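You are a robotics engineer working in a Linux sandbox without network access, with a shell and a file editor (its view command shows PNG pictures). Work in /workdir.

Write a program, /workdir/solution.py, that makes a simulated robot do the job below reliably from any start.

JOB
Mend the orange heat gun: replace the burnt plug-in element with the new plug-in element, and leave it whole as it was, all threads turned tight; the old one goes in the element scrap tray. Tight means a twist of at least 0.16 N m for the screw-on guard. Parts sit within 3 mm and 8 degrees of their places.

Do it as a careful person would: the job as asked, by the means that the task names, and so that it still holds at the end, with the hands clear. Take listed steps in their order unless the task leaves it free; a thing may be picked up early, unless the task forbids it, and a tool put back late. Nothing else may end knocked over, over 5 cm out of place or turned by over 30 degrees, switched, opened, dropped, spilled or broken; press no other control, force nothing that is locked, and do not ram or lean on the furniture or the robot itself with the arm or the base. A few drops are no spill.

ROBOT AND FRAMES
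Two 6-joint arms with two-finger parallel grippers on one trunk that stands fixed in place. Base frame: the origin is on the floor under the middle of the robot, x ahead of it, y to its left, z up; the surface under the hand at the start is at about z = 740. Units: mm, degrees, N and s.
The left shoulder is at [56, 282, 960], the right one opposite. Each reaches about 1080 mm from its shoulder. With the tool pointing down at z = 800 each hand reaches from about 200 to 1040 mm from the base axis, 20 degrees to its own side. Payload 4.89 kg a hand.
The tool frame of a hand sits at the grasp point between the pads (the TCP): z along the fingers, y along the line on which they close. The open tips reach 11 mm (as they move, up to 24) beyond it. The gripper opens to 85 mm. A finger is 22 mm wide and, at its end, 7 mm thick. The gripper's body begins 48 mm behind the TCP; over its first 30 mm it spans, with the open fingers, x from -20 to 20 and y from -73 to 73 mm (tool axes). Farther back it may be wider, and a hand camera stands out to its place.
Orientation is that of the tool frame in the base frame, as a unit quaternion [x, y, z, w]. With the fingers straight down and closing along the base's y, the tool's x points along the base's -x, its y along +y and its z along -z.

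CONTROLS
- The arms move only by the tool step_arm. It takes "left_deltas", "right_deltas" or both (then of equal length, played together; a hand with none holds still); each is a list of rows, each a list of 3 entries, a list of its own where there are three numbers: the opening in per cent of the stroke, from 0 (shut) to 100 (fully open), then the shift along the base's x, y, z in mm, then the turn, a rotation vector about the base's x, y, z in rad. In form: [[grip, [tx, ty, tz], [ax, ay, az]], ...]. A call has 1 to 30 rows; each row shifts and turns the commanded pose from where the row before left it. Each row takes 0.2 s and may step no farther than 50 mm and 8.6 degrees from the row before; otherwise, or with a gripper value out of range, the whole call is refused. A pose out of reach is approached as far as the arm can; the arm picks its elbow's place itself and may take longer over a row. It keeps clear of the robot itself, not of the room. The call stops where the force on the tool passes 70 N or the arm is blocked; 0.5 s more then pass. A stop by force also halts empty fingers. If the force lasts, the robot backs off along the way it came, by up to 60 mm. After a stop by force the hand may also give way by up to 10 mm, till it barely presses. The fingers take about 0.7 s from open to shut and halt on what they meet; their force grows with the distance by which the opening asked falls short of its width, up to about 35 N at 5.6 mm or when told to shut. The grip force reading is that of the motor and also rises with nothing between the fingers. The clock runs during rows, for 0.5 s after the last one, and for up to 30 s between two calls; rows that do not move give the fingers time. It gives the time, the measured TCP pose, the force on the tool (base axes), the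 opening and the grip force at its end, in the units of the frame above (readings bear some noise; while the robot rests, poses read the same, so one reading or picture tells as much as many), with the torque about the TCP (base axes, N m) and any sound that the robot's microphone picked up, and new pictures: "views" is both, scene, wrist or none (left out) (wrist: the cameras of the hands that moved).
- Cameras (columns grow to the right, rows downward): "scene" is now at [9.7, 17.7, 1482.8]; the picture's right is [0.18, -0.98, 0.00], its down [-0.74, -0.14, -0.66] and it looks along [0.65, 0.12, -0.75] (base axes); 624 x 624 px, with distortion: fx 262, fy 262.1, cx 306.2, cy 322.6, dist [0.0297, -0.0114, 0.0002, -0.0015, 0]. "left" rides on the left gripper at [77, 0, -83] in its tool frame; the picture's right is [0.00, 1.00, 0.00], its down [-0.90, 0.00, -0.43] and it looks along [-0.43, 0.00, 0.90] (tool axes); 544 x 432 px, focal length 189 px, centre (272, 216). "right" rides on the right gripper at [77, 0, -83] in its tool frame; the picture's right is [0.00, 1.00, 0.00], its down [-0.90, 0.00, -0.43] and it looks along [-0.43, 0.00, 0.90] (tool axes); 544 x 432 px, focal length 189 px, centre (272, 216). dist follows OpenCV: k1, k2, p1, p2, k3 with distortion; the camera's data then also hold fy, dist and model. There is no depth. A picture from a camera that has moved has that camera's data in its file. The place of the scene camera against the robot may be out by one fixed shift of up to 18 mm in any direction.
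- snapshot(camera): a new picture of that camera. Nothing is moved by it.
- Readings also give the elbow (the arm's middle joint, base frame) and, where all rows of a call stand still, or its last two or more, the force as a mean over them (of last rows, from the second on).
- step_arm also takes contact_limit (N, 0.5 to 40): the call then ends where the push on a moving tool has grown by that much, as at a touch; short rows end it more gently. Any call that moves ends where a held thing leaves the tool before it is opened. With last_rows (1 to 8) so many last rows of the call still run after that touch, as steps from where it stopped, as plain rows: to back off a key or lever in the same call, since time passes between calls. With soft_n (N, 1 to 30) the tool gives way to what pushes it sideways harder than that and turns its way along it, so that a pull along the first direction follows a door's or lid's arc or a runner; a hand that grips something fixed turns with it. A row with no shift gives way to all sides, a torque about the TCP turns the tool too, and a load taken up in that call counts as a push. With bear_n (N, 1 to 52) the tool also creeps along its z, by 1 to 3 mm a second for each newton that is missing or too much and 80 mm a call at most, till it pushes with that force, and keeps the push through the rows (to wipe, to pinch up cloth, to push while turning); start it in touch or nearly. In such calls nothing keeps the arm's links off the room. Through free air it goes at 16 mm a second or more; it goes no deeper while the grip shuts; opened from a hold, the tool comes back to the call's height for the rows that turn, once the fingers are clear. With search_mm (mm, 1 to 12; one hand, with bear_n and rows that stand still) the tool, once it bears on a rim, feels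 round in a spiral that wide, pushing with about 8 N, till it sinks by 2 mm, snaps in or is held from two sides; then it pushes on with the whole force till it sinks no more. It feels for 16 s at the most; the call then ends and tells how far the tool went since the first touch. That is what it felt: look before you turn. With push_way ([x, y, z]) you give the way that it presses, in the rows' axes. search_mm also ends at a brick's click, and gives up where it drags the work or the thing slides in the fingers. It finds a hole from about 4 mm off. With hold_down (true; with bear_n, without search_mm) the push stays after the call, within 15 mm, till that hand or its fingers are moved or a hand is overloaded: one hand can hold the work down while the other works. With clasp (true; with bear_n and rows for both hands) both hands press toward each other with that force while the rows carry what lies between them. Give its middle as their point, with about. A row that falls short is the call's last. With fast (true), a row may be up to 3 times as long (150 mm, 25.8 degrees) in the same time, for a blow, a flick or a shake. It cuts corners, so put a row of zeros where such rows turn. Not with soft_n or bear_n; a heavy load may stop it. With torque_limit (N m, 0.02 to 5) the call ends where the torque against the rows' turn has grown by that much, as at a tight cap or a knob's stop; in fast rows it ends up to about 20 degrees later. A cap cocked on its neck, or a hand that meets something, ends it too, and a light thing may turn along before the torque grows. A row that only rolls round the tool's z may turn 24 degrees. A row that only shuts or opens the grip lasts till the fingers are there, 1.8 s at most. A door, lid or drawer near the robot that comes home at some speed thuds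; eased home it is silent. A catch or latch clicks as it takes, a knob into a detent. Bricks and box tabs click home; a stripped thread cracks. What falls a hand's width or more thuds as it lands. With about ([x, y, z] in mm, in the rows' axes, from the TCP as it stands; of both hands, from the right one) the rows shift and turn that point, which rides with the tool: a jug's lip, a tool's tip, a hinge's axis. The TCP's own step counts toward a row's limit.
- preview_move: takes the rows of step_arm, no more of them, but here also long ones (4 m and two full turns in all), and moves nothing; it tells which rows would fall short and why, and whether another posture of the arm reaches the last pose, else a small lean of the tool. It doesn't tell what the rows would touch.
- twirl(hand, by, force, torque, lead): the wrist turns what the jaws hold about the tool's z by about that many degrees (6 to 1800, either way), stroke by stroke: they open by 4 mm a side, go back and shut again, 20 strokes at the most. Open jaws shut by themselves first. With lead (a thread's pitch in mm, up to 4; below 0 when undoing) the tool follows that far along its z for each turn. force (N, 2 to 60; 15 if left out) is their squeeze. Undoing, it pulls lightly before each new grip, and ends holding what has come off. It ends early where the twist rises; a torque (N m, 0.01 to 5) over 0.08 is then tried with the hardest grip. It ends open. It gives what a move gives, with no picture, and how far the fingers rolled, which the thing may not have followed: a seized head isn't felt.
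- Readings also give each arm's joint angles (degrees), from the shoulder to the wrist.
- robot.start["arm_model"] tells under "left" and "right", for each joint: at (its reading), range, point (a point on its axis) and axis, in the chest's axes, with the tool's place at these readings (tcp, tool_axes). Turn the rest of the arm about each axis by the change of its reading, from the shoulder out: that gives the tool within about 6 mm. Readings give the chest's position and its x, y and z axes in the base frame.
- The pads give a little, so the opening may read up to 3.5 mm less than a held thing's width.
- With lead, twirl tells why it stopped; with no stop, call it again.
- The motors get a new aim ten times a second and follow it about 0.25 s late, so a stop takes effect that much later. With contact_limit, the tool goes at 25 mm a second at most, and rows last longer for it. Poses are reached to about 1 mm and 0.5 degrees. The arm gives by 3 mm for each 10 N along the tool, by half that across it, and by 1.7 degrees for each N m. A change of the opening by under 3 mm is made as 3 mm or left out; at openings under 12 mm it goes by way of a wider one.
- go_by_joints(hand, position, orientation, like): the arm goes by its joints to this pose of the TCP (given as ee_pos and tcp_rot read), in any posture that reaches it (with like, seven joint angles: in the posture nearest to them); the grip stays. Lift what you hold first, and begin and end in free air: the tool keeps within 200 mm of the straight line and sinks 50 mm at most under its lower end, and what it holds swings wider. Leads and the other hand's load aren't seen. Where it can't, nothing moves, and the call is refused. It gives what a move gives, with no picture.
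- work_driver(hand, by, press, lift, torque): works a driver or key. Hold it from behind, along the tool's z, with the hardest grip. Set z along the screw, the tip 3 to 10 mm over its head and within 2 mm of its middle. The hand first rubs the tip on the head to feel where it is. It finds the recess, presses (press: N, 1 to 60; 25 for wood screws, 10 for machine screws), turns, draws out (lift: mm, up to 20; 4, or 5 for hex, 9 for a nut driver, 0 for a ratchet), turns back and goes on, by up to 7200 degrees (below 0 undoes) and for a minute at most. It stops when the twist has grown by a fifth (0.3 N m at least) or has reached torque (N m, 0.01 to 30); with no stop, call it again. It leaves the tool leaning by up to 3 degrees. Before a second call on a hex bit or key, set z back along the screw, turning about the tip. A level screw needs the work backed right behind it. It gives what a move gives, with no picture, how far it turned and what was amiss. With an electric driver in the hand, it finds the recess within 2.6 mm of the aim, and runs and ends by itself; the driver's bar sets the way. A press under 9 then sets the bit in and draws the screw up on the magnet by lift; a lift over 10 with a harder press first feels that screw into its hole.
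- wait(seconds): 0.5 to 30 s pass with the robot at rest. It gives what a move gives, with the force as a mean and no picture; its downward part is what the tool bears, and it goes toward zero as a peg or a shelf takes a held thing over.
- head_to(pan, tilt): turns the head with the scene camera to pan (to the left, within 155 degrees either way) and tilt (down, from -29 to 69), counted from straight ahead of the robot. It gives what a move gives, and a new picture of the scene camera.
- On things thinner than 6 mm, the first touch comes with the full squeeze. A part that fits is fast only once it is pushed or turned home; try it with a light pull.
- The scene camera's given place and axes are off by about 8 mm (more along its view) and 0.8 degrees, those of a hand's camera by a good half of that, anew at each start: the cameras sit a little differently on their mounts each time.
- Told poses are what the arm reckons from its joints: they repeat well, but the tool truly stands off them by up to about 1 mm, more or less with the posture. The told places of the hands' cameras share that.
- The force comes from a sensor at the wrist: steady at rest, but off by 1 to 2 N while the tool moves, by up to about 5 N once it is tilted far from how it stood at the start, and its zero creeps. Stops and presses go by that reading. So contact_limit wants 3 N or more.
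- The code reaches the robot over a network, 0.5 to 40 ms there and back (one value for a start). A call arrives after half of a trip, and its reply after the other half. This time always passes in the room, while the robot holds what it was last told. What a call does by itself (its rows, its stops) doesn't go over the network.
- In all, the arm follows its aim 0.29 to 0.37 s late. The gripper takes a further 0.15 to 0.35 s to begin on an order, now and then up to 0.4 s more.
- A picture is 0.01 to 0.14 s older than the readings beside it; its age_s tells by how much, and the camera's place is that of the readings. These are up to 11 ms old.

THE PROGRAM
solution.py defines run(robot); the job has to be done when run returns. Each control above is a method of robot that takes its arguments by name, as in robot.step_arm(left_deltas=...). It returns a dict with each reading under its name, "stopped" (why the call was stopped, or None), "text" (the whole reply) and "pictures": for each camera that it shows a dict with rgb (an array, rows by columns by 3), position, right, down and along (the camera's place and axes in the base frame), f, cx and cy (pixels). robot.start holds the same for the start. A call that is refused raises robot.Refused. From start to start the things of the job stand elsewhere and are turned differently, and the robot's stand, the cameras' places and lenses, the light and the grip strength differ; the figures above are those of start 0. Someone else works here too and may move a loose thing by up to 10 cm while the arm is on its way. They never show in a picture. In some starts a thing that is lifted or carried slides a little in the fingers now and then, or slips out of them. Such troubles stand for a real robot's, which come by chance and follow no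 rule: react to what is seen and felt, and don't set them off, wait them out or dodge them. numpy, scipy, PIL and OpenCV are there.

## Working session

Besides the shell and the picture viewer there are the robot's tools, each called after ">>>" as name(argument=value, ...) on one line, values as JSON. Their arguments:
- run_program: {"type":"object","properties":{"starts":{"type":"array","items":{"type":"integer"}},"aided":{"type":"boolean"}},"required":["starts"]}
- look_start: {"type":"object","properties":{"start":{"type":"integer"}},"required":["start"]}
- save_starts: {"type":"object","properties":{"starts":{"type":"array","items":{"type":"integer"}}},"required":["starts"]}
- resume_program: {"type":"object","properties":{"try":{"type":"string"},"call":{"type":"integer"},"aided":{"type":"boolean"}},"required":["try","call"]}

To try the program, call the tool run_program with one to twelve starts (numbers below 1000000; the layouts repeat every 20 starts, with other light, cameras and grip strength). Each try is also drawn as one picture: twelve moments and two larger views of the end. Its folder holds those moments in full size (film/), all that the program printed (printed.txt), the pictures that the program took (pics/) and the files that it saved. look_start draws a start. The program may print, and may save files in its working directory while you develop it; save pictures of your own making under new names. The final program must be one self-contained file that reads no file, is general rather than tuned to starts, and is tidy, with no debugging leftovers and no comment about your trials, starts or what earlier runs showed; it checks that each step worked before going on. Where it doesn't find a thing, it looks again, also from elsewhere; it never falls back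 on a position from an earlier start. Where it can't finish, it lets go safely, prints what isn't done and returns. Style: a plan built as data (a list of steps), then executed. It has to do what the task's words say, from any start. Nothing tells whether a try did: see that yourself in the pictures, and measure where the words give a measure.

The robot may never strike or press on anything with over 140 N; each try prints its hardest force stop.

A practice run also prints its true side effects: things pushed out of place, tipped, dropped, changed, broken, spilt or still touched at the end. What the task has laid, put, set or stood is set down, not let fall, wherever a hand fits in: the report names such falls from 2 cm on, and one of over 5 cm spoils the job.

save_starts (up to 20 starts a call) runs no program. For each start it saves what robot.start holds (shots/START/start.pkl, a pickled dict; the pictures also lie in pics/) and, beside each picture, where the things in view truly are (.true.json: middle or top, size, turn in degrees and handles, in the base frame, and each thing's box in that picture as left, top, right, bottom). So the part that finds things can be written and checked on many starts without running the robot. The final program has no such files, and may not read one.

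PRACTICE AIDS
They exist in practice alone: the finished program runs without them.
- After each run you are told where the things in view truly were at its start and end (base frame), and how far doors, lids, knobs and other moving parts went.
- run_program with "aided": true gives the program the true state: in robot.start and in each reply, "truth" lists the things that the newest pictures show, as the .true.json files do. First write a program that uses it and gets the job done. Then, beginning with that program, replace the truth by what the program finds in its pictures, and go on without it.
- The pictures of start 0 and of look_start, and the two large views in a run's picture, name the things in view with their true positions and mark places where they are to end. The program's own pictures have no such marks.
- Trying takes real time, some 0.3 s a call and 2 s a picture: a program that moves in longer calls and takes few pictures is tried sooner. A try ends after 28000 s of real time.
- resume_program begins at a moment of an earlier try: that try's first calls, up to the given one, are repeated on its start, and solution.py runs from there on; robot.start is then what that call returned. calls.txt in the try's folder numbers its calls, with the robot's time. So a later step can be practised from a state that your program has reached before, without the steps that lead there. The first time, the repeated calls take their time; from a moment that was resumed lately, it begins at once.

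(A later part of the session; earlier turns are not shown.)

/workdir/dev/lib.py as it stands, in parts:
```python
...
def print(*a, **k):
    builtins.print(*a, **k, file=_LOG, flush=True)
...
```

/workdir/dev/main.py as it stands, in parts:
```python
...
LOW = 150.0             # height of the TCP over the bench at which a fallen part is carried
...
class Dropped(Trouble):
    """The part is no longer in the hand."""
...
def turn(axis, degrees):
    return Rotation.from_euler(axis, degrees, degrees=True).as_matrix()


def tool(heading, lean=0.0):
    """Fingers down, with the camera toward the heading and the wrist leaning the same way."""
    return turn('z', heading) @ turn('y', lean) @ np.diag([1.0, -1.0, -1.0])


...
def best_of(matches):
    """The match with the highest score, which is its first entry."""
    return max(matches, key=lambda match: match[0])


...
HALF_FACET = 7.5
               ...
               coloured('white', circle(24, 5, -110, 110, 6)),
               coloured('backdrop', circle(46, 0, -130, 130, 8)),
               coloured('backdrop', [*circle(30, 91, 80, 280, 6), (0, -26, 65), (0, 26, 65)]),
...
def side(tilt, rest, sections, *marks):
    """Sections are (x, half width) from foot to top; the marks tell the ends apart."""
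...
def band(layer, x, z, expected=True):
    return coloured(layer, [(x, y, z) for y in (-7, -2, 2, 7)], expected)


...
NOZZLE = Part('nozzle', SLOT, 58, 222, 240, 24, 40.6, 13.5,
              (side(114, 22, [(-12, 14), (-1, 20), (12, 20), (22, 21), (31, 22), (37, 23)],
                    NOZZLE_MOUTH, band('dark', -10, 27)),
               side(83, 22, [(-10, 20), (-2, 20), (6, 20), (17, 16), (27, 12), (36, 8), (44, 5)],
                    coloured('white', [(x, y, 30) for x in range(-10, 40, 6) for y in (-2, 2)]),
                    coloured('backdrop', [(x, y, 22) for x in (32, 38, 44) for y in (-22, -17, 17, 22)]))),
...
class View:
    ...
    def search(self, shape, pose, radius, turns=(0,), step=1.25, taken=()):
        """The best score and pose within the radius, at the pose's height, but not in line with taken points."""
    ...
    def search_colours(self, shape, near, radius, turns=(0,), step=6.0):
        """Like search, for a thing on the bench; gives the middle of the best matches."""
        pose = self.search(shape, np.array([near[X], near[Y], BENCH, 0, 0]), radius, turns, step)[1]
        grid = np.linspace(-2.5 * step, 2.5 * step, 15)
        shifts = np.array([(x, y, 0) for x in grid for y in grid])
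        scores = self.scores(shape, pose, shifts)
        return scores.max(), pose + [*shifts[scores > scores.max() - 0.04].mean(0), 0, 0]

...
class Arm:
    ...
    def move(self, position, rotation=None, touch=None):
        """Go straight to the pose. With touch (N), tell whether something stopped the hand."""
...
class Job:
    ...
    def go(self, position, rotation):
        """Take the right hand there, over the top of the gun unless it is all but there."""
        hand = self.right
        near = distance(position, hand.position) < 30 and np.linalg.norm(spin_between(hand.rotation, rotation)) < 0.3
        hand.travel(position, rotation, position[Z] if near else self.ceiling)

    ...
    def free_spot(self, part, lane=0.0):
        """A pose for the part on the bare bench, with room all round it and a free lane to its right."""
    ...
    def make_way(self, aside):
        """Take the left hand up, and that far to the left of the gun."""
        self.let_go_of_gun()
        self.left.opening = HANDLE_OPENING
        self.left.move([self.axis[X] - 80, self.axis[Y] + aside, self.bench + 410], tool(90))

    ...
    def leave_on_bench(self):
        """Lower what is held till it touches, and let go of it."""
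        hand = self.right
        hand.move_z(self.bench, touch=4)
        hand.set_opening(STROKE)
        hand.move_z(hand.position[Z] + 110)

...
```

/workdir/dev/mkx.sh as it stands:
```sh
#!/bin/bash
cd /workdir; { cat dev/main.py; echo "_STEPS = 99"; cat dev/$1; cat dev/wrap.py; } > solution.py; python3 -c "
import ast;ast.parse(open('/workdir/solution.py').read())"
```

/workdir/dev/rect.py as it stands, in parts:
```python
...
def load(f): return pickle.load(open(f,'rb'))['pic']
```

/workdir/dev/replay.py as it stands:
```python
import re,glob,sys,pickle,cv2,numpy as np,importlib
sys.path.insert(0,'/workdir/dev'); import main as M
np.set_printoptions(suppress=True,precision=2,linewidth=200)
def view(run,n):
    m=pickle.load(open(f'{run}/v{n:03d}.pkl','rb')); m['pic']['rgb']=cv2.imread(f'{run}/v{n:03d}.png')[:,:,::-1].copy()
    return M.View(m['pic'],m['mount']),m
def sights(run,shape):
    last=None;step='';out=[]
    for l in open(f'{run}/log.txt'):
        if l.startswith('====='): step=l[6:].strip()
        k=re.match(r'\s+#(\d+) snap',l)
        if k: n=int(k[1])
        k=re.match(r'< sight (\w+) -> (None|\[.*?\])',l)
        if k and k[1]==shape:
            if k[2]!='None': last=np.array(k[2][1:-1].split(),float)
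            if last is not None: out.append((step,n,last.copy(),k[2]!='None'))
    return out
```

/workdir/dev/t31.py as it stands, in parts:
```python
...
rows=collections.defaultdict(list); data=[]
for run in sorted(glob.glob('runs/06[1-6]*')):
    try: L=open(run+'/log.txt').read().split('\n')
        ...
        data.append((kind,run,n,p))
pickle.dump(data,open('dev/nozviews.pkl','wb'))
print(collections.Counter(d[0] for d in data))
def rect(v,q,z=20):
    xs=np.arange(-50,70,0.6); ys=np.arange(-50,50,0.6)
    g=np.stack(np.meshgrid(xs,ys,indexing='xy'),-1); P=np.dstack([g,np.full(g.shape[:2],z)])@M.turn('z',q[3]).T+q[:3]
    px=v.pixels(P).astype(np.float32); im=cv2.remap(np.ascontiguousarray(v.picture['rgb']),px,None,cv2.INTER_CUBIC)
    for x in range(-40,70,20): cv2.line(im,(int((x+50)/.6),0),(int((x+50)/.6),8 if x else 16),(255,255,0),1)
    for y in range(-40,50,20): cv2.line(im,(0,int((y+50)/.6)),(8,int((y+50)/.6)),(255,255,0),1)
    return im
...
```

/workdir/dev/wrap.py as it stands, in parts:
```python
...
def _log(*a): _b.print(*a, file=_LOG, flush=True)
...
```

```bash
cd /workdir; for r in 062_start100 062_start94 062_start96 062_start98 063_start104 063_start109 063_start136 058_start82 058_start83 058_start90; do echo "== $r"; grep -n -B3 "left the tool" runs/$r/log.txt | cut -c1-190; grep -A0 "look_down_on\|< sight slot\|< sight bore" runs/$r/log.txt | grep -v None | sed -n 1,0p; done; tail -5 runs/065_start126/calls.txt | cut -c1-200
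```

```text
== 062_start100
407-  #322 snapshot
408-< fit_in_hand view -> [370.11 64.67 800.65 -82.61 -0.08]  expected [369.85 64.16 800.65 -82.82 -0.08] support 0.79
409-< grasp nozzle -> True 
410:  #323 [592] r step_ p=[371.5 64.2 807.0] h=-82.8 z=[0.1 -0.1] j7=-53.4 f=[0.2 0.0 3.0] w=19.4 ## stopped in row 3 (right hand): the held thing left the tool; the commanded pose is now t
< sight slot -> [ 598.87 119.31 1022.65 -82.3 0. ] support 1.00
== 062_start94
447-  #353 snapshot
448-< fit_in_hand view -> [ 346.78 -137.87 796.04 -82.62 -0.01]  expected [ 346.88 -138.55 796.78 -82.62 -0. ] support 1.00
449-< grasp guard -> True 
450:  #354 [547] r step_ p=[345.5 -138.9 844.0] h=-82.6 z=[0.2 0.0] j7=-72.4 f=[-0.5 0.1 0.5] w=40.4 ## stopped in row 3 (right hand): the held thing left the tool; the commanded pose is now
< sight slot -> [ 600.89 71.46 1021.78 -82.59 0. ] support 0.86
== 062_start96
90-< free_spot nozzle -> [476.43 103.41 798.77 -82.7 0. ] 
91-> set_down [476.43 103.41 798.77 -82.7 0. ]
92-  #68 preview right hand would fall short: row 1 (row 1: joint 3 at its end (1 is at the shoulder); short by 27.0 mm and 0.0 degrees; no clear posture reaches the last pose from here; it 
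93:  #70 [86] r step_ p=[674.4 162.6 1084.7] h=-82.5 z=[-0.6 5.9] j7=-64.5 f=[-0.3 0.4 0.0] w=0.0 ## heard: thud | stopped in row 4 (right hand): the held thing left the tool; the commanded 
--
172-< take_fallen nozzle -> 272.00 
173-  #181 [202] r step_ p=[594.5 218.1 1085.2] h=-87.9 z=[-0.2 -0.1] j7=-51.4 f=[0.5 0.5 -0.3] w=43.2 e=[0.3 0.1 0.4][-0.0 0.2 0.0] 
174-  #183 [204] r step_ p=[456.3 103.2 1084.6] h=-89.8 z=[0.1 0.2] j7=-49.0 f=[0.6 0.7 -0.2] w=43.2 e=[-0.1 -0.2 -0.2][0.2 -0.1 0.2] 
175:  #184 [206] r step_ p=[456.5 103.7 914.3] h=-89.9 z=[-0.4 -0.2] j7=-49.1 f=[0.1 0.9 0.6] w=0.0 ## heard: thud | stopped in row 6 (right hand): the held thing left the tool; the commande
--
307-  #397 [447] r step_ p=[544.8 183.0 837.0] h=-136.1 z=[0.2 0.1] j7=-2.7 f=[-0.8 0.8 0.8] w=66.8 e=[-0.1 0.0 -0.8][0.1 -0.2 -0.1] 
308-  #398 [450] r step_* p=[544.6 183.1 768.0] h=-136.1 z=[0.2 0.1] j7=-2.7 f=[-0.9 0.4 0.5] w=66.8 e=[-0.3 0.1 0.2][0.1 -0.2 -0.1] 
309-  #399 [452] r step_ p=[544.6 183.1 768.2] h=-136.1 z=[0.2 0.1] j7=-2.7 f=[-1.0 -0.3 2.9] w=42.0 e=[-0.3 0.1 0.4][0.1 -0.2 -0.1] 
310:  #400 [454] r step_ p=[544.4 183.1 890.4] h=-136.0 z=[0.1 0.0] j7=-2.7 f=[-0.2 0.5 -0.2] w=0.0 ## stopped in row 5 (right hand): the held thing left the tool; the commanded pose is now 
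--
397-  #531 [607] r step_ p=[458.1 98.1 837.9] h=-87.9 z=[-1.2 35.4] j7=-57.8 f=[-1.5 0.4 -0.5] w=67.2 e=[0.2 -0.4 0.1][0.2 -0.0 0.1] 
398-  #532 [611] r step_* p=[458.2 98.3 768.3] h=-87.9 z=[-1.2 35.4] j7=-57.8 f=[-0.9 0.4 -0.1] w=67.2 e=[0.3 -0.2 0.5][0.1 -0.0 0.0] 
399-  #533 [613] r step_ p=[458.2 98.3 768.4] h=-88.1 z=[-1.1 35.4] j7=-57.8 f=[-0.8 0.4 -0.5] w=42.0 e=[0.3 -0.2 0.6][0.2 -0.0 -0.1] 
400:  #534 [615] r step_ p=[457.8 98.1 890.0] h=-88.0 z=[-1.0 35.0] j7=-57.6 f=[-0.8 1.0 -1.0] w=14.4 ## stopped in row 5 (right hand): the held thing left the tool; the commanded pose is no
--
487-  #665 [752] r step_ p=[457.8 100.3 837.9] h=-88.3 z=[-1.0 35.1] j7=-57.2 f=[-0.8 0.2 0.2] w=67.2 e=[-0.4 0.1 0.1][-0.2 -0.1 -0.3] 
488-  #666 [756] r step_* p=[457.7 100.5 768.1] h=-88.3 z=[-1.0 35.1] j7=-57.2 f=[-0.6 0.3 0.1] w=67.2 e=[-0.5 0.3 0.3][-0.2 -0.1 -0.2] 
489-  #667 [758] r step_ p=[457.8 100.5 768.0] h=-88.3 z=[-1.0 35.1] j7=-57.2 f=[-0.2 0.2 -0.3] w=41.6 e=[-0.4 0.3 0.2][-0.2 -0.1 -0.2] 
490:  #668 [760] r step_ p=[457.6 100.3 888.9] h=-87.8 z=[-1.2 35.2] j7=-57.8 f=[-0.7 0.6 -0.4] w=0.0 ## stopped in row 5 (right hand): the held thing left the tool; the commanded pose is no
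< sight slot -> [ 700.87 169.08 1020.77 -82.65 0. ] support 1.00
== 062_start98
350-  #277 snapshot
351-< fit_in_hand view -> [485.02 117.18 795.1 -82.78 -0.56]  expected [485.21 116.24 796.21 -82.78 0.17] support 0.98
352-< grasp guard -> True 
353:  #278 [457] r step_ p=[484.3 115.6 844.5] h=-82.8 z=[-0.2 0.1] j7=-57.0 f=[0.0 0.1 -0.5] w=37.6 ## stopped in row 3 (right hand): the held thing left the tool; the commanded pose is now
--
384-  #302 snapshot
385-< fit_in_hand view -> [458.37 100.39 794.69 -82.78 0.22]  expected [458.25 99.14 796.21 -82.78 0.08] support 1.00
386-< grasp guard -> True 
387:  #303 [482] r step_ p=[457.7 99.0 844.4] h=-82.8 z=[0.1 0.1] j7=-56.5 f=[0.1 0.0 0.6] w=40.5 ## stopped in row 3 (right hand): the held thing left the tool; the commanded pose is now th
< sight slot -> [ 650. 121.35 1021.21 -82.81 0. ] support 0.88
== 063_start104
118-  #90 [229] r step_ p=[598.6 70.4 939.9] h=-81.7 z=[-0.2 0.3] j7=-66.7 f=[-0.2 -0.2 0.4] w=68.5 e=[0.0 0.0 0.0][-0.0 -0.0 -0.0] 
119-  #91 [230] r step_ p=[598.5 70.5 939.9] h=-82.7 z=[-0.2 -0.2] j7=-65.6 f=[0.3 -0.5 0.2] w=68.5 e=[-0.4 -0.4 -0.4][-0.2 0.2 0.0] 
120-  #92 [233] r step_ p=[598.6 70.5 940.0] h=-82.6 z=[-0.2 -0.2] j7=-65.6 f=[0.3 -0.9 0.1] w=51.1 e=[-0.2 -0.3 -0.2][-0.1 0.1 0.1] 
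121:  #93 [236] r step_* p=[598.7 71.2 1008.4] h=-82.7 z=[-0.1 -0.2] j7=-65.6 f=[0.2 -0.5 0.2] w=21.1 ## stopped in row 3 (right hand): the held thing left the tool; the commanded pose is no
< sight slot -> [ 598.64 71.54 1021.34 -82.73 0. ] support 1.00
== 063_start109
404-  #316 snapshot
405-< fit_in_hand view -> [454.72 -8.78 798.2 -83.25 -0.09]  expected [454.15 -7.99 798.2 -83.16 -0.09] support 0.78
406-< grasp nozzle -> True 
407:  #317 [583] r step_ p=[453.4 -8.1 803.9] h=-83.1 z=[-0.0 0.2] j7=-64.3 f=[-0.6 0.0 0.4] w=29.6 ## stopped in row 3 (right hand): the held thing left the tool; the commanded pose is now 
< sight slot -> [ 650.24 121.57 1020.2 -82.54 0. ] support 0.92
== 063_start136
417-  #326 [578] r step_ p=[472.3 116.8 805.1] h=-86.6 z=[-0.5 11.8] j7=-55.4 f=[-0.4 -1.3 -1.8] w=40.5 e=[0.3 0.1 0.3][-0.1 -0.1 -0.1] 
418-< pick_up nozzle -> None 
419-  #328 [580] r step_ p=[472.1 116.6 1084.6] h=-86.6 z=[-0.6 11.7] j7=-55.4 f=[-0.3 -0.9 -1.9] w=40.5 e=[0.0 -0.1 -0.1][-0.2 -0.0 -0.0] 
420:  #330 [582] r step_ p=[660.4 162.1 1085.2] h=-83.6 z=[-1.6 11.8] j7=-64.3 f=[-0.6 -0.9 -1.3] w=8.8 ## heard: thud, thud, thud | stopped in row 6 (right hand): the held thing left the to
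--
594-  #572 [770] r step_ p=[456.4 103.7 838.2] h=-88.0 z=[-1.2 35.2] j7=-57.1 f=[-0.5 -2.2 -2.0] w=67.2 e=[-0.1 0.2 0.5][-0.0 0.0 -0.0] 
595-  #573 [773] r step_* p=[456.5 103.9 767.9] h=-88.0 z=[-1.2 35.2] j7=-57.1 f=[-0.7 -2.2 -1.4] w=67.2 e=[0.0 0.4 0.2][-0.0 0.0 -0.0] 
596-  #574 [776] r step_ p=[456.4 103.9 768.0] h=-88.1 z=[-1.1 35.2] j7=-57.1 f=[-0.3 -1.8 -1.0] w=41.1 e=[-0.1 0.4 0.3][-0.1 -0.0 -0.1] 
597:  #575 [777] r step_ p=[456.1 103.4 889.9] h=-88.1 z=[-1.1 35.3] j7=-57.0 f=[-0.4 -2.2 -2.2] w=29.2 ## stopped in row 5 (right hand): the held thing left the tool; the commanded pose is 
< sight slot -> [ 700.26 171.82 1020.68 -82.39 0. ] support 1.00
== 058_start82
< sight slot -> [ 598.24 121.43 1020.25 -82.63 0. ] support 0.88
== 058_start83
< sight slot -> [ 599.42 169.39 1022.19 -82.46 0. ] support 0.88
== 058_start90
< sight slot -> [ 648.91 69.72 1020.4 -82.71 0. ] support 0.92
530 336.4 s preview_move
531 336.4 s preview_move
532 336.4 s preview_move
533 337.3 s step_arm
534 338.2 s step_arm
```

```bash
cd /workdir; cat > dev/x_noz.py <<'E'

# throwaway: leave the nozzle lying on its narrow edge, to practise the recovery
_STEPS = 7
_set_down = Job.set_down; _once = [1]
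def _drop(job, pose):
    if not _once: return _set_down(job, pose)
    _once.pop(); hand = job.right
    job.make_way(460)
    spot = job.free_spot(NOZZLE, lane=200)
    job.go(np.array([*spot[:2], job.bench + 200]), tool(90))
    hand.move([*spot[:2], job.bench + LOW], tool(90, -62) @ turn('z', -HALF_FACET))
    job.leave_on_bench(); hand.move(hand.aim, tool(90))
    _log('TEST DROP'); print('TEST DROP')
    raise Dropped('test')
Job.set_down = _drop
E
bash dev/mkx.sh x_noz.py
```

```text
(no output)
```

>>> run_program(starts=[3,6,9,12], aided=true)

```text
start 3: the program ran to its end; ended at 629 s after 566 calls; force stops 0; side effects: rg body is still touched; picture: runs/067_start3/film.png
truly, at the start (base frame, mm): flanged outlet tube middle [600.0, 170.0, 931.0], turned -90.0 degrees; new plug-in element middle [680.0, 0.0, 788.0], turned -90.0 degrees; screw-on guard middle [600.0, 170.0, 899.0], turned -90.0 degrees; wide nozzle middle [600.0, 170.0, 991.0], turned -90.0 degrees; element scrap tray top [514.0, -15.0, 744.0], turned -77.0 degrees
truly, at the end (base frame, mm): flanged outlet tube middle [602.0, 171.0, 931.0], turned -90.0 degrees; new plug-in element middle [680.0, 0.0, 788.0], turned -90.0 degrees; screw-on guard middle [601.0, 171.0, 899.0], turned -90.0 degrees; wide nozzle middle [362.0, 90.0, 769.0], turned -91.0 degrees; element scrap tray top [514.0, -15.0, 744.0], turned -77.0 degrees; stripped gun body middle [601.0, 236.0, 815.0], turned -90.0 degrees; element scrap tray middle [514.0, -15.0, 757.0], turned -77.0 degrees; hot end leaflet middle [808.0, 394.0, 873.0], turned -87.0 degrees
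TEST DROP
The nozzle has slipped out of the fingers.
Looking for the nozzle on the bench.
The nozzle has slipped out of the fingers.
Looking for the nozzle on the bench.
The heat gun is mended.

start 6: the program ran to its end; ended at 356 s after 268 calls; force stops 0; side effects: rg body is still touched; picture: runs/067_start6/film.png
truly, at the start (base frame, mm): flanged outlet tube middle [650.0, 170.0, 931.0], turned -90.0 degrees; new plug-in element middle [730.0, 0.0, 788.0], turned -90.0 degrees; screw-on guard middle [650.0, 170.0, 899.0], turned -90.0 degrees; wide nozzle middle [650.0, 170.0, 991.0], turned -90.0 degrees; element scrap tray top [553.0, -8.0, 744.0], turned -55.0 degrees; stripped gun body middle [650.0, 235.0, 815.0], turned -90.0 degrees
truly, at the end (base frame, mm): flanged outlet tube middle [648.0, 170.0, 931.0], turned -90.0 degrees; new plug-in element middle [730.0, 0.0, 788.0], turned -90.0 degrees; screw-on guard middle [649.0, 170.0, 899.0], turned -90.0 degrees; wide nozzle middle [410.0, 102.0, 769.0], turned 90.0 degrees; element scrap tray top [553.0, -8.0, 744.0], turned -55.0 degrees; stripped gun body middle [649.0, 235.0, 815.0], turned -90.0 degrees; element scrap tray middle [553.0, -8.0, 757.0], turned -55.0 degrees; hot end leaflet middle [897.0, 420.0, 873.0], turned -90.0 degrees
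TEST DROP
The nozzle has slipped out of the fingers.
Looking for the nozzle on the bench.
The heat gun is mended.

start 9: the program ran to its end; ended at 348 s after 259 calls; force stops 0; side effects: rg body is still touched; picture: runs/067_start9/film.png
truly, at the start (base frame, mm): flanged outlet tube middle [650.0, 120.0, 931.0], turned -90.0 degrees; new plug-in element middle [730.0, -50.0, 788.0], turned -90.0 degrees; screw-on guard middle [650.0, 120.0, 899.0], turned -90.0 degrees; wide nozzle middle [650.0, 120.0, 991.0], turned -90.0 degrees; element scrap tray top [558.0, -157.0, 744.0], turned -61.0 degrees; stripped gun body middle [650.0, 185.0, 815.0], turned -90.0 degrees
truly, at the end (base frame, mm): flanged outlet tube middle [651.0, 120.0, 931.0], turned -90.0 degrees; new plug-in element middle [730.0, -50.0, 788.0], turned -90.0 degrees; screw-on guard middle [651.0, 119.0, 899.0], turned -90.0 degrees; wide nozzle middle [446.0, 5.0, 769.0], turned 89.0 degrees; element scrap tray top [558.0, -157.0, 744.0], turned -61.0 degrees; stripped gun body middle [651.0, 184.0, 815.0], turned -90.0 degrees; element scrap tray middle [558.0, -157.0, 757.0], turned -61.0 degrees; hot end leaflet middle [883.0, 319.0, 873.0], turned -80.0 degrees
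TEST DROP
The nozzle has slipped out of the fingers.
Looking for the nozzle on the bench.
The heat gun is mended.

start 12: the program ran to its end; ended at 342 s after 260 calls; force stops 0; side effects: rg body is still touched; picture: runs/067_start12/film.png
truly, at the start (base frame, mm): flanged outlet tube middle [650.0, 70.0, 931.0], turned -90.0 degrees; new plug-in element middle [730.0, -100.0, 788.0], turned -90.0 degrees; screw-on guard middle [650.0, 70.0, 899.0], turned -90.0 degrees; wide nozzle middle [650.0, 70.0, 991.0], turned -90.0 degrees; element scrap tray top [604.0, -249.0, 744.0], turned -80.0 degrees; element scrap tray middle [604.0, -249.0, 757.0], turned -80.0 degrees
truly, at the end (base frame, mm): flanged outlet tube middle [652.0, 70.0, 931.0], turned -91.0 degrees; new plug-in element middle [730.0, -100.0, 788.0], turned -90.0 degrees; screw-on guard middle [651.0, 70.0, 899.0], turned -90.0 degrees; wide nozzle middle [470.0, -81.0, 769.0], turned -90.0 degrees; element scrap tray top [604.0, -249.0, 744.0], turned -80.0 degrees; stripped gun body middle [651.0, 135.0, 815.0], turned -90.0 degrees; element scrap tray middle [604.0, -249.0, 757.0], turned -80.0 degrees; hot end leaflet middle [889.0, 389.0, 873.0], turned -100.0 degrees
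TEST DROP
The nozzle has slipped out of the fingers.
Looking for the nozzle on the bench.
The heat gun is mended.
```

```bash
cd /workdir; for s in 3 6 9 12; do echo "== $s"; grep -E "look_down_on|> stand_up|> lay_down|left the tool|TEST|> seek|< sight slot" runs/067_start$s/log.txt | sed -n '/TEST/,$p' | grep -v None | cut -c1-200; done
```

```text
== 3
TEST DROP
> seek slot [ 396.8 -138.8 799.68 -82.68 0. ] 150 ([681.14 0.92 834.68] [681.14 0.92 809.68] [681.14 0.92 784.68] [602.21 171.21 831.68] [602.21 171.21 856.68] [602.21 171.21 881.68] [602.21 171.21 90
> seek nfoot [ 396.8 -138.8 799.68 -82.68 0. ] 150 ([681.14 0.92 834.68] [681.14 0.92 809.68] [681.14 0.92 784.68] [602.21 171.21 831.68] [602.21 171.21 856.68] [602.21 171.21 881.68] [602.21 171.21 9
< look_down_on nozzle -> (0.91 [ 421.74 -130.36 740. 272. 0. ] side114) T[nozzle [422, -149, 754] top 785 yaw 3 tilt 114]
> stand_up nozzle [ 421.74 -130.36 740. 272. 0. ] side114
< look_down_on nozzle -> (0.94 [ 396.65 -140.4 740. 272. 0. ] side114) T[nozzle [396, -160, 754] top 785 yaw 1 tilt 114]
> seek slot [ 396.3 -138.6 799.68 -82.68 0. ] 150 ([681.14 0.92 834.68] [681.14 0.92 809.68] [681.14 0.92 784.68] [602.21 171.21 831.68] [602.21 171.21 856.68] [602.21 171.21 881.68] [602.21 171.21 90
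< sight slot -> [ 408.96 -159.47 799.68 -153.79 0. ] support 1.00
< sight slot -> [ 409.37 -159.25 799.68 -153.72 0. ] support 1.00
< sight slot -> [ 409.75 -159.28 799.68 -153.62 0. ] support 0.96
  #250 [306] r step_ p=[361.1 92.1 1085.9] h=-82.5 z=[0.0 -0.2] j7=-51.0 f=[1.0 -0.5 0.1] w=29.6 ## heard: thud | stopped in row 10 (right hand): the held thing left the tool; the commanded pose is no
> seek slot [361.1 92.1 799.68 -82.68 0. ] 150 ([681.14 0.92 834.68] [681.14 0.92 809.68] [681.14 0.92 784.68] [602.21 171.21 831.68] [602.21 171.21 856.68] [602.21 171.21 881.68] [602.21 171.21 906.6
> seek nfoot [361.1 92.1 799.68 -82.68 0. ] 150 ([681.14 0.92 834.68] [681.14 0.92 809.68] [681.14 0.92 784.68] [602.21 171.21 831.68] [602.21 171.21 856.68] [602.21 171.21 881.68] [602.21 171.21 906.
< look_down_on nozzle -> (0.99 [459.7 308.41 740. 296. 0. ] side114) T[nozzle [465, 292, 754] top 785 yaw 27 tilt 114]
> seek slot [459.7 308.41 799.68 -82.68 0. ] 150 ([681.14 0.92 834.68] [681.14 0.92 809.68] [681.14 0.92 784.68] [602.21 171.21 831.68] [602.21 171.21 856.68] [602.21 171.21 881.68] [602.21 171.21 906
> seek nfoot [459.7 308.41 799.68 -82.68 0. ] 150 ([681.14 0.92 834.68] [681.14 0.92 809.68] [681.14 0.92 784.68] [602.21 171.21 831.68] [602.21 171.21 856.68] [602.21 171.21 881.68] [602.21 171.21 90
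< look_down_on nozzle -> (0.99 [459.43 307.31 740. 296. 0. ] side114) T[nozzle [465, 292, 754] top 785 yaw 27 tilt 114]
> stand_up nozzle [459.43 307.31 740. 296. 0. ] side114
< look_down_on nozzle -> (0.92 [ 398.32 -137.36 740. 272. 0. ] side114) T[nozzle [397, -156, 754] top 785 yaw 0 tilt 114]
> seek slot [ 396.4 -138.4 799.68 -82.68 0. ] 150 ([681.14 0.92 834.68] [681.14 0.92 809.68] [681.14 0.92 784.68] [602.21 171.21 831.68] [602.21 171.21 856.68] [602.21 171.21 881.68] [602.21 171.21 90
< sight slot -> [ 402.24 -146.21 799.68 -164.88 0. ] support 0.99
< sight slot -> [ 403.06 -145.42 799.68 -164.93 0. ] support 1.00
< sight slot -> [ 402.95 -145.7 799.68 -164.94 0. ] support 0.96
< sight slot -> [363.57 91.49 799.68 -83.35 0. ] support 0.96
== 6
TEST DROP
> seek slot [397.4 -42.6 800.57 -82.56 0. ] 150 ([728.72 1.66 835.57] [728.72 1.66 810.57] [728.72 1.66 785.57] [647.12 172.04 832.57] [647.12 172.04 857.57] [647.12 172.04 882.57] [647.12 172.04 907.
> seek nfoot [397.4 -42.6 800.57 -82.56 0. ] 150 ([728.72 1.66 835.57] [728.72 1.66 810.57] [728.72 1.66 785.57] [647.12 172.04 832.57] [647.12 172.04 857.57] [647.12 172.04 882.57] [647.12 172.04 907
< look_down_on nozzle -> (0.91 [362.08 -33.04 740. 280. 0. ] side114) T[nozzle [364, -52, 754] top 785 yaw -176 tilt 114]
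> stand_up nozzle [362.08 -33.04 740. 280. 0. ] side114
< look_down_on nozzle -> (0.93 [399.16 -44.64 740. 272. 0. ] side114) T[nozzle [399, -64, 754] top 785 yaw -180 tilt 114]
> seek slot [398.2 -44. 800.57 -82.56 0. ] 150 ([728.72 1.66 835.57] [728.72 1.66 810.57] [728.72 1.66 785.57] [647.12 172.04 832.57] [647.12 172.04 857.57] [647.12 172.04 882.57] [647.12 172.04 907.5
< sight slot -> [ 401.5 -57.93 800.57 -163.53 0. ] support 0.97
< sight slot -> [ 402.83 -57.42 800.57 -163.47 0. ] support 0.92
< sight slot -> [ 403.21 -57.55 800.57 -163.44 0. ] support 0.90
< sight slot -> [408.41 103.94 800.57 -82.62 0. ] support 0.97
== 9
TEST DROP
> seek slot [ 416.4 -204.8 797.88 -82.24 0. ] 150 ([731.34 -49.52 832.88] [731.34 -49.52 807.88] [731.34 -49.52 782.88] [651.27 120.71 829.88] [651.27 120.71 854.88] [651.27 120.71 879.88] [651.27 120
< sight slot -> [ 554.62 -234.83 797.88 -144.2 0. ] support 0.67
< sight slot -> [ 487.8 -118.54 797.88 -144.58 0. ] support 0.54
< sight slot -> [ 543.55 -233.86 797.88 -143.42 0. ] support 0.54
> seek nfoot [ 416.4 -204.8 797.88 -82.24 0. ] 150 ([731.34 -49.52 832.88] [731.34 -49.52 807.88] [731.34 -49.52 782.88] [651.27 120.71 829.88] [651.27 120.71 854.88] [651.27 120.71 879.88] [651.27 12
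< look_down_on nozzle -> (0.99 [ 388.58 -199.8 740. 280. 0. ] side114) T[nozzle [389, -217, 754] top 785 yaw -177 tilt 114]
> stand_up nozzle [ 388.58 -199.8 740. 280. 0. ] side114
< look_down_on nozzle -> (1.00 [ 418.89 -202.37 740. 272. 0. ] side114) T[nozzle [416, -221, 754] top 785 yaw 179 tilt 114]
> seek slot [ 416.8 -203.7 797.88 -82.24 0. ] 150 ([731.34 -49.52 832.88] [731.34 -49.52 807.88] [731.34 -49.52 782.88] [651.27 120.71 829.88] [651.27 120.71 854.88] [651.27 120.71 879.88] [651.27 120
< sight slot -> [ 417.97 -205.05 797.88 4.97 0. ] support 1.00
< sight slot -> [ 418.51 -205.5 797.88 4.97 0. ] support 1.00
< sight slot -> [ 418.31 -205.38 797.88 4.96 0. ] support 1.00
< sight slot -> [447.13 6.31 797.88 -82.78 0. ] support 1.00
== 12
TEST DROP
> seek slot [431.3 -10.4 800.67 -82.46 0. ] 150 ([ 731.37 -100.33 835.67] [ 731.37 -100.33 810.67] [ 731.37 -100.33 785.67] [652.69 69.64 832.67] [652.69 69.64 857.67] [652.69 69.64 882.67] [652.69 69
> seek nfoot [431.3 -10.4 800.67 -82.46 0. ] 150 ([ 731.37 -100.33 835.67] [ 731.37 -100.33 810.67] [ 731.37 -100.33 785.67] [652.69 69.64 832.67] [652.69 69.64 857.67] [652.69 69.64 882.67] [652.69 6
< look_down_on nozzle -> (0.93 [438.35 1.31 740. 264. 0. ] side83) T[nozzle [431, -13, 764] top 796 yaw 89 tilt 83]
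> stand_up nozzle [438.35 1.31 740. 264. 0. ] side83
< look_down_on nozzle -> (0.84 [441.72 -10.61 740. 256. 0. ] side83) T[nozzle [432, -27, 764] top 796 yaw 89 tilt 83]
> seek slot [431.4 -10.4 800.67 -82.46 0. ] 150 ([ 731.37 -100.33 835.67] [ 731.37 -100.33 810.67] [ 731.37 -100.33 785.67] [652.69 69.64 832.67] [652.69 69.64 857.67] [652.69 69.64 882.67] [652.69 69
< sight slot -> [436.18 -3.2 800.67 -85.23 0. ] support 1.00
< sight slot -> [436.08 -2.72 800.67 -85.11 0. ] support 1.00
< sight slot -> [435.97 -2.59 800.67 -85.14 0. ] support 0.96
< sight slot -> [471.85 -80.41 800.67 -82.64 0. ] support 1.00
```

```bash
cd /workdir; grep -B22 "left the tool" runs/067_start3/log.txt | cut -c1-210; python3 dev/t31.py >/dev/null; sed -i 's/06\[1-6\]\*/06[1-7]*/' dev/t31.py; python3 dev/t31.py; cat > dev/t34.py <<'E'
from replay import *
data=[d for d in pickle.load(open('dev/nozviews.pkl','rb')) if d[1].startswith('runs/067')]
exec(open('dev/t31.py').read().split('def rect')[1].join(['def rect','']).split('out=[]')[0])
r=[]
for kind,run,n,p in data:
    v,m=view(run,n); ss=[v.search_colours(s.shape,p,60,range(0,360,8),2.5) for s in M.NOZZLE.sides]; s,q=M.best_of(ss); im=rect(v,q)
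    v.picture['rgb']=np.dstack([(v.layers[k]*127+127).astype(np.uint8) for k in('white','backdrop','dark')]); im2=rect(v,q)
    cv2.putText(im,'%s %.2f %.2f'%(kind,ss[0][0],ss[1][0]),(5,160),0,0.5,(255,255,255),1); r.append(np.vstack([im,im2]))
cv2.imwrite('pics/noz_sides2.png',np.hstack(r[-7:])[:,:,::-1] if 0 else np.hstack(r[:7])[:,:,::-1])
E
python3 dev/t34.py
```

```text
  #236 [289] r step_ p=[409.0 -159.3 1085.5] h=-153.8 z=[-0.1 0.2] j7=-7.5 f=[-0.6 -0.7 0.0] w=65.3 e=[0.0 0.2 -0.2][0.2 0.1 0.0] 
  #237 [291] r step_ p=[408.7 -159.0 837.3] h=-153.8 z=[-0.1 0.2] j7=-7.6 f=[0.3 -0.4 0.5] w=65.3 e=[-0.3 0.5 -0.4][0.2 0.1 0.0] 
  #238 snapshot
< sight slot -> [ 409.37 -159.25 799.68 -153.72 0. ] support 1.00
< locate nozzle -> [ 409.37 -159.25 799.68 -153.72 0. ] T[nozzle [408, -161, 769] top 798 yaw -161 tilt 0]
< grip_heading nozzle -> -153.72 T[nozzle [408, -161, 769] top 798 yaw -161 tilt 0]
> grasp nozzle [ 409.37 -159.25 799.68 -153.72 0. ] -153.72
  #239 [292] r step_ p=[408.5 -159.2 825.4] h=-153.8 z=[-0.1 0.2] j7=-7.5 f=[0.7 -0.1 0.5] w=65.3 e=[-0.5 -0.7 -0.3][0.2 0.1 -0.0] 
  #240 [293] r step_ p=[409.0 -158.9 825.6] h=-153.8 z=[-0.0 -0.4] j7=-7.2 f=[0.3 -0.2 -0.8] w=65.3 e=[0.0 -0.4 -0.1][-0.4 0.0 -0.0] 
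  #241 snapshot
< sight slot -> [ 409.75 -159.28 799.68 -153.62 0. ] support 0.96
  #242 [296] r step_* p=[408.9 -158.1 765.6] h=-153.8 z=[-0.1 -0.2] j7=-7.1 f=[0.1 -0.1 -0.7] w=65.3 e=[-0.1 0.4 -0.1][-0.2 0.1 -0.0] 
  #243 [297] r step_ p=[408.9 -158.2 765.6] h=-153.8 z=[-0.1 -0.2] j7=-7.1 f=[0.0 0.0 -0.8] w=65.3 e=[-0.1 0.3 -0.1][-0.2 0.1 -0.0] 
  #244 [299] r step_ p=[408.9 -158.1 765.7] h=-153.8 z=[-0.1 -0.1] j7=-7.2 f=[0.3 -0.1 0.0] w=40.5 e=[-0.1 0.3 0.0][-0.1 0.1 -0.0] 
  #245 snapshot
< fit_in_hand view -> [ 407.94 -157.79 799.68 -153.82 -0.14] T[nozzle [407, -159, 769] top 798 yaw -162 tilt 0] expected [ 409.18 -158.89 799.68 -153.72 -0.14] support 0.79
< grasp nozzle -> True T[nozzle [407, -159, 769] top 798 yaw -162 tilt 0]
  #246 [300] r step_ p=[408.8 -157.9 805.3] h=-153.8 z=[-0.1 -0.1] j7=-7.2 f=[0.8 0.0 0.0] w=40.5 e=[-0.2 0.5 -0.4][-0.1 0.1 -0.0] 
< pick_up nozzle -> None T[nozzle [407, -159, 809] top 838 yaw -162 tilt 0]
< free_spot nozzle -> [361.39 91.48 799.68 -82.68 0. ] T[nozzle [407, -159, 809] top 838 yaw -162 tilt 0]
> set_down [361.39 91.48 799.68 -82.68 0. ]
  #248 [303] r step_ p=[408.7 -158.4 1085.0] h=-153.8 z=[-0.2 -0.2] j7=-7.3 f=[0.3 -0.6 -0.6] w=40.5 e=[-0.2 -0.1 -0.7][-0.1 0.2 -0.0] 
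  #250 [306] r step_ p=[361.1 92.1 1085.9] h=-82.5 z=[0.0 -0.2] j7=-51.0 f=[1.0 -0.5 0.1] w=29.6 ## heard: thud | stopped in row 10 (right hand): the held thing left the tool; the commanded pose is now the meas
Counter({'other': 92, 'flat': 38, 'edge': 20})Traceback (most recent call last):
  File "/workdir/dev/t34.py", line 9, in <module>
    cv2.imwrite('pics/noz_sides2.png',np.hstack(r[-7:])[:,:,::-1] if 0 else np.hstack(r[:7])[:,:,::-1])
                                                                            ~~~~~~~~~^^^^^^^
    return _nx.concatenate(arrs, 1, dtype=dtype, casting=casting)
           ~~~~~~~~~~~~~~~^^^^^^^^^^^^^^^^^^^^^^^^^^^^^^^^^^^^^^^
ValueError: need at least one array to concatenate
```

View /workdir/pics/noz_sides2.png

```text
The path /workdir/pics/noz_sides2.png does not exist. Please provide a valid path.
```

```bash
cd /workdir; sed -i 's/-> \\((\[\\d.\]+) \\\[(.\*?)\\\]\\)/-> \\(([\\d.]+) \\[(.*?)\\](?: side\\d+| None)?\\)/' dev/t31.py; grep -n "re.match" dev/t31.py; python3 dev/t31.py; python3 dev/t34.py; sed -i 's/r\[:7\]/r[-7:]/' dev/t34.py; python3 dev/t34.py
```

```text
8:        k=re.match(r'< look_down_on nozzle -> \(([\d.]+) \[(.*?)\](?: side\d+| None)?\)(?: T\[nozzle \[(.*?)\].*tilt (\d+))?',l)Traceback (most recent call last):
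  File "/workdir/dev/t31.py", line 10, in <module>
    n=int(re.search(r'#(\d+) snap',' '.join(L[i-2:i]))[1]); p=np.array(k[2].split(),float)
          ~~~~~~~~~~~~~~~~~~~~~~~~~~~~~~~~~~~~~~~~~~~~^^^
TypeError: 'NoneType' object is not subscriptable
Traceback (most recent call last):
  File "/workdir/dev/t34.py", line 9, in <module>
    cv2.imwrite('pics/noz_sides2.png',np.hstack(r[-7:])[:,:,::-1] if 0 else np.hstack(r[:7])[:,:,::-1])
                                                                            ~~~~~~~~~^^^^^^^
ValueError: need at least one array to concatenate
Traceback (most recent call last):
  File "/workdir/dev/t34.py", line 9, in <module>
    cv2.imwrite('pics/noz_sides2.png',np.hstack(r[-7:])[:,:,::-1] if 0 else np.hstack(r[-7:])[:,:,::-1])
                                                                            ~~~~~~~~~^^^^^^^^
ValueError: need at least one array to concatenate
```

View /workdir/pics/noz_sides2.png

```text
The path /workdir/pics/noz_sides2.png does not exist. Please provide a valid path.
```

```bash
cd /workdir; sed -i 's/L\[i-2:i\]/L[i-3:i]/' dev/t31.py; python3 dev/t31.py && python3 dev/t34.py
```

```text
Counter({'other': 92, 'flat': 47, 'edge': 22})
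```

View /workdir/pics/noz_sides2.png

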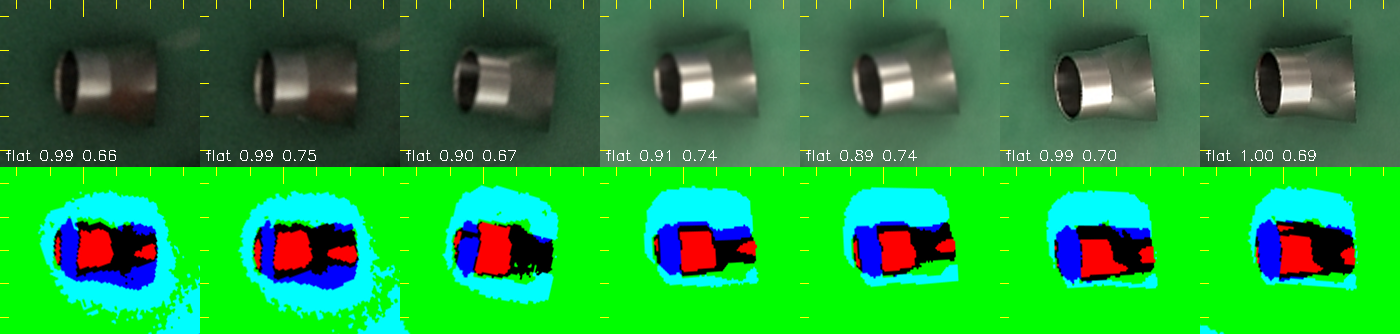

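```bash
cd /workdir; sed -i 's/r\[-7:\]/r[:3]/g' dev/t34.py; python3 dev/t34.py; cat > dev/t32.py <<'E'
from replay import *
import collections
from multiprocessing import Pool
data=pickle.load(open('dev/nozviews.pkl','rb'))
S=[(-10, 20), (-2, 20), (6, 20), (17, 16), (27, 12), (36, 8), (44, 5)]
C=M.coloured
corn=C('backdrop',[(x,y,22) for x in (32,38,44) for y in(-22,-17,17,22)])
var={'flat':M.NOZZLE.sides[0],'now':M.NOZZLE.sides[1],
 'white8+corn':M.side(83,22,S,C('white',[(x,0,30) for x in range(-10,40,7)]),corn),
 'white4':M.side(83,22,S,M.band('white',-8,30),corn),
 'white4+nodark':M.side(83,22,S,M.band('white',20,30),M.band('dark',-10,27,False),corn),
 'corn':M.side(83,22,S,corn),
}
def f(d):
    kind,run,n,p=d; v,m=view(run,n); return [v.search_colours(s.shape,p,60,range(0,360,8),2.5) for s in var.values()]
R=Pool(4).map(f,data); res=collections.defaultdict(list)
for d,r in zip(data,R):
    res[d[0]].append([x[0] for x in r])
    if d[0]=='edge' and '067' in d[1]: print([(round(float(s),2),q[[0,1,3]].round().tolist()) for s,q in r])
print(list(var))
for k,r in res.items():
    r=np.array(r); print(k,len(r)); print(np.percentile(r,[0,50,100],axis=0))
r=np.array(res['flat']); print('least lead of flat',(r[:,:1]-r).min(0))
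E
python3 dev/t32.py
```

```text
[(0.76, [430.0, 15.0, 272.0]), (0.91, [438.0, 2.0, 264.0]), (0.97, [438.0, 3.0, 264.0]), (0.96, [436.0, 3.0, 264.0]), (0.98, [435.0, 1.0, 264.0]), (1.0, [434.0, 3.0, 264.0])]
[(0.74, [436.0, 2.0, 264.0]), (0.91, [441.0, -11.0, 264.0]), (0.97, [440.0, -10.0, 264.0]), (0.96, [438.0, -11.0, 264.0]), (0.97, [437.0, -11.0, 264.0]), (1.0, [437.0, -10.0, 264.0])]
['flat', 'now', 'white8+corn', 'white4', 'white4+nodark', 'corn']
flat 47
[[0.75 0.48 0.61 0.61 0.64 0.73]
 [0.96 0.68 0.83 0.85 0.92 0.96]
 [1.   0.86 0.89 0.89 0.99 1.  ]]
other 92
[[ 0.   -0.1   0.05  0.12  0.18  0.21]
 [ 0.52  0.33  0.44  0.51  0.51  0.56]
 [ 0.69  0.67  0.73  0.79  0.8   0.8 ]]
edge 22
[[0.66 0.91 0.97 0.96 0.97 1.  ]
 [0.7  1.   1.   1.   1.   1.  ]
 [0.76 1.   1.   1.   1.   1.  ]]
least lead of flat [ 0.    0.05 -0.   -0.01 -0.12 -0.15]
```

View /workdir/pics/noz_sides2.png

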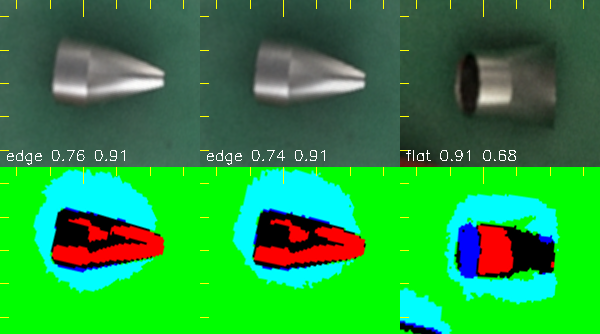

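```bash
cd /workdir; for d in $(grep -l "TEST DROP" runs/*/log.txt | grep -E "06[1-6]" | xargs -n1 dirname); do echo "$(basename $d) | $(grep 'TEST DROP' $d/log.txt | sed 's/TEST DROP //; s/  */ /g' | cut -c1-45 | tr '\n' ';') | $(grep -E 'mended|Could not' $d/printed.txt | sed 's/.*: //' | cut -c1-50)"; done; python3 - <<'E'
import re,glob
for run in sorted(glob.glob('/workdir/runs/063_*')):
    L=open(run+'/log.txt').read()
    ax=re.search(r'< measure_on_gun slot -> \[\s*([\d.]+)\s+([\d.-]+)',L)
    print(run[-8:],ax[1],ax[2],[(m[0][:3],round(float(m[1])),round(float(m[2]))) for m in re.findall(r'< free_spot (.*?) -> \[\s*([\d.]+)\s+([\d.-]+)',L)][:3])
E
```

```text
061_start16 | burnt element 391.6284396360276 285.913932958; | the views of the burnt element do not agree.
061_start5 | outlet tube 407.9386109175514 290;new element 439.7489443643651 282.80942611155; | The heat gun is mended.
061_start7 | guard 434.01876443335624 190.62473387267184; | the force on the tool passed its limit at 70 N (th
061_start82 | guard 332.53869854577096 146.5008555071313;guard 357.9920782445024 211.56156307489294; | The heat gun is mended.
061_start83 | burnt element 424.98969140984354 235.86672935;outlet tube 381.37219161199846 196.5640939599; | The heat gun is mended.
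061_start90 | nozzle 334.17037367346194 174.64892481089566; | the nozzle is not to be seen.
066_start0 | nozzle [-130.11 -37.54 343.18];outlet tube [-241.54 -350.31 343.28]; | The heat gun is mended.
066_start1 | outlet tube [ 1.61 0.31 344.36];nozzle [-16.25 -27.36 343.76]; | The heat gun is mended.
066_start10 | outlet tube [-197.1 -309.77 164.06];outlet tube [-124.99 -196.81 343.66]; | The heat gun is mended.
066_start11 | guard [-160.07 -428.92 186.07];new element [ -0.02 0.54 285.07]; | The heat gun is mended.
066_start12 | guard [-188.62 10.74 185.06];nozzle [-197.92 -129.32 343.66]; | The heat gun is mended.
066_start13 | nozzle [-196.66 -124.71 181.99]; | the views of the nozzle do not agree.
066_start17 | outlet tube [-100.6 -206.59 344.28];nozzle [ 0.12 -0.53 344.48]; | The heat gun is mended.
066_start3 | burnt element [ -88.48 -186.13 213.29];nozzle [-237.34 -75.71 343.89]; | The heat gun is mended.
066_start4 | outlet tube [-157.54 20.58 193.31]; | the outlet tube cannot be gripped.
066_start6 | outlet tube [-172.19 -335.81 163.52]; | The heat gun is mended.
066_start8 | guard [-208.42 -267.17 345.58]; | the guard cannot be stood up.
066_start9 | guard [-157.12 10.2 153.45]; | the guard cannot be stood up.
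start104 598.93 71.17 [('noz', 369, 21), ('gua', 434, -99), ('out', 409, -239)]
start105 600.84 218.65 [('noz', 346, 104), ('gua', 356, -36), ('out', 456, 169)]
start106 649.86 169.16 [('noz', 415, 104), ('gua', 395, -31), ('out', 465, -156)]
start107 601.51 68.78 [('noz', 382, -11), ('gua', 397, -146), ('out', 427, -286)]
start108 649.26 170.08 [('noz', 449, 45), ('gua', 414, -90), ('out', 494, 165)]
start109 650.59 121.3 [('noz', 456, -9), ('gua', 491, 121), ('out', 396, -169)]
start110 650.26 70.73 [('noz', 435, -24), ('gua', 490, -149), ('out', 490, 101)]
start111 601.43 119.2 [('noz', 381, 39), ('gua', 346, -86), ('out', 446, -311)]
start112 648.37 69.86 [('noz', 413, 40), ('gua', 478, -95), ('out', 448, -235)]
start113 600.84 219.03 [('noz', 391, 114), ('gua', 341, -16), ('out', 346, -211)]
start116 700.39 168.52 [('noz', 475, 99), ('gua', 460, -36), ('out', 545, -171)]
start136 700.47 171.62 [('noz', 470, 117), ('gua', 465, -23), ('out', 545, -178)]
```

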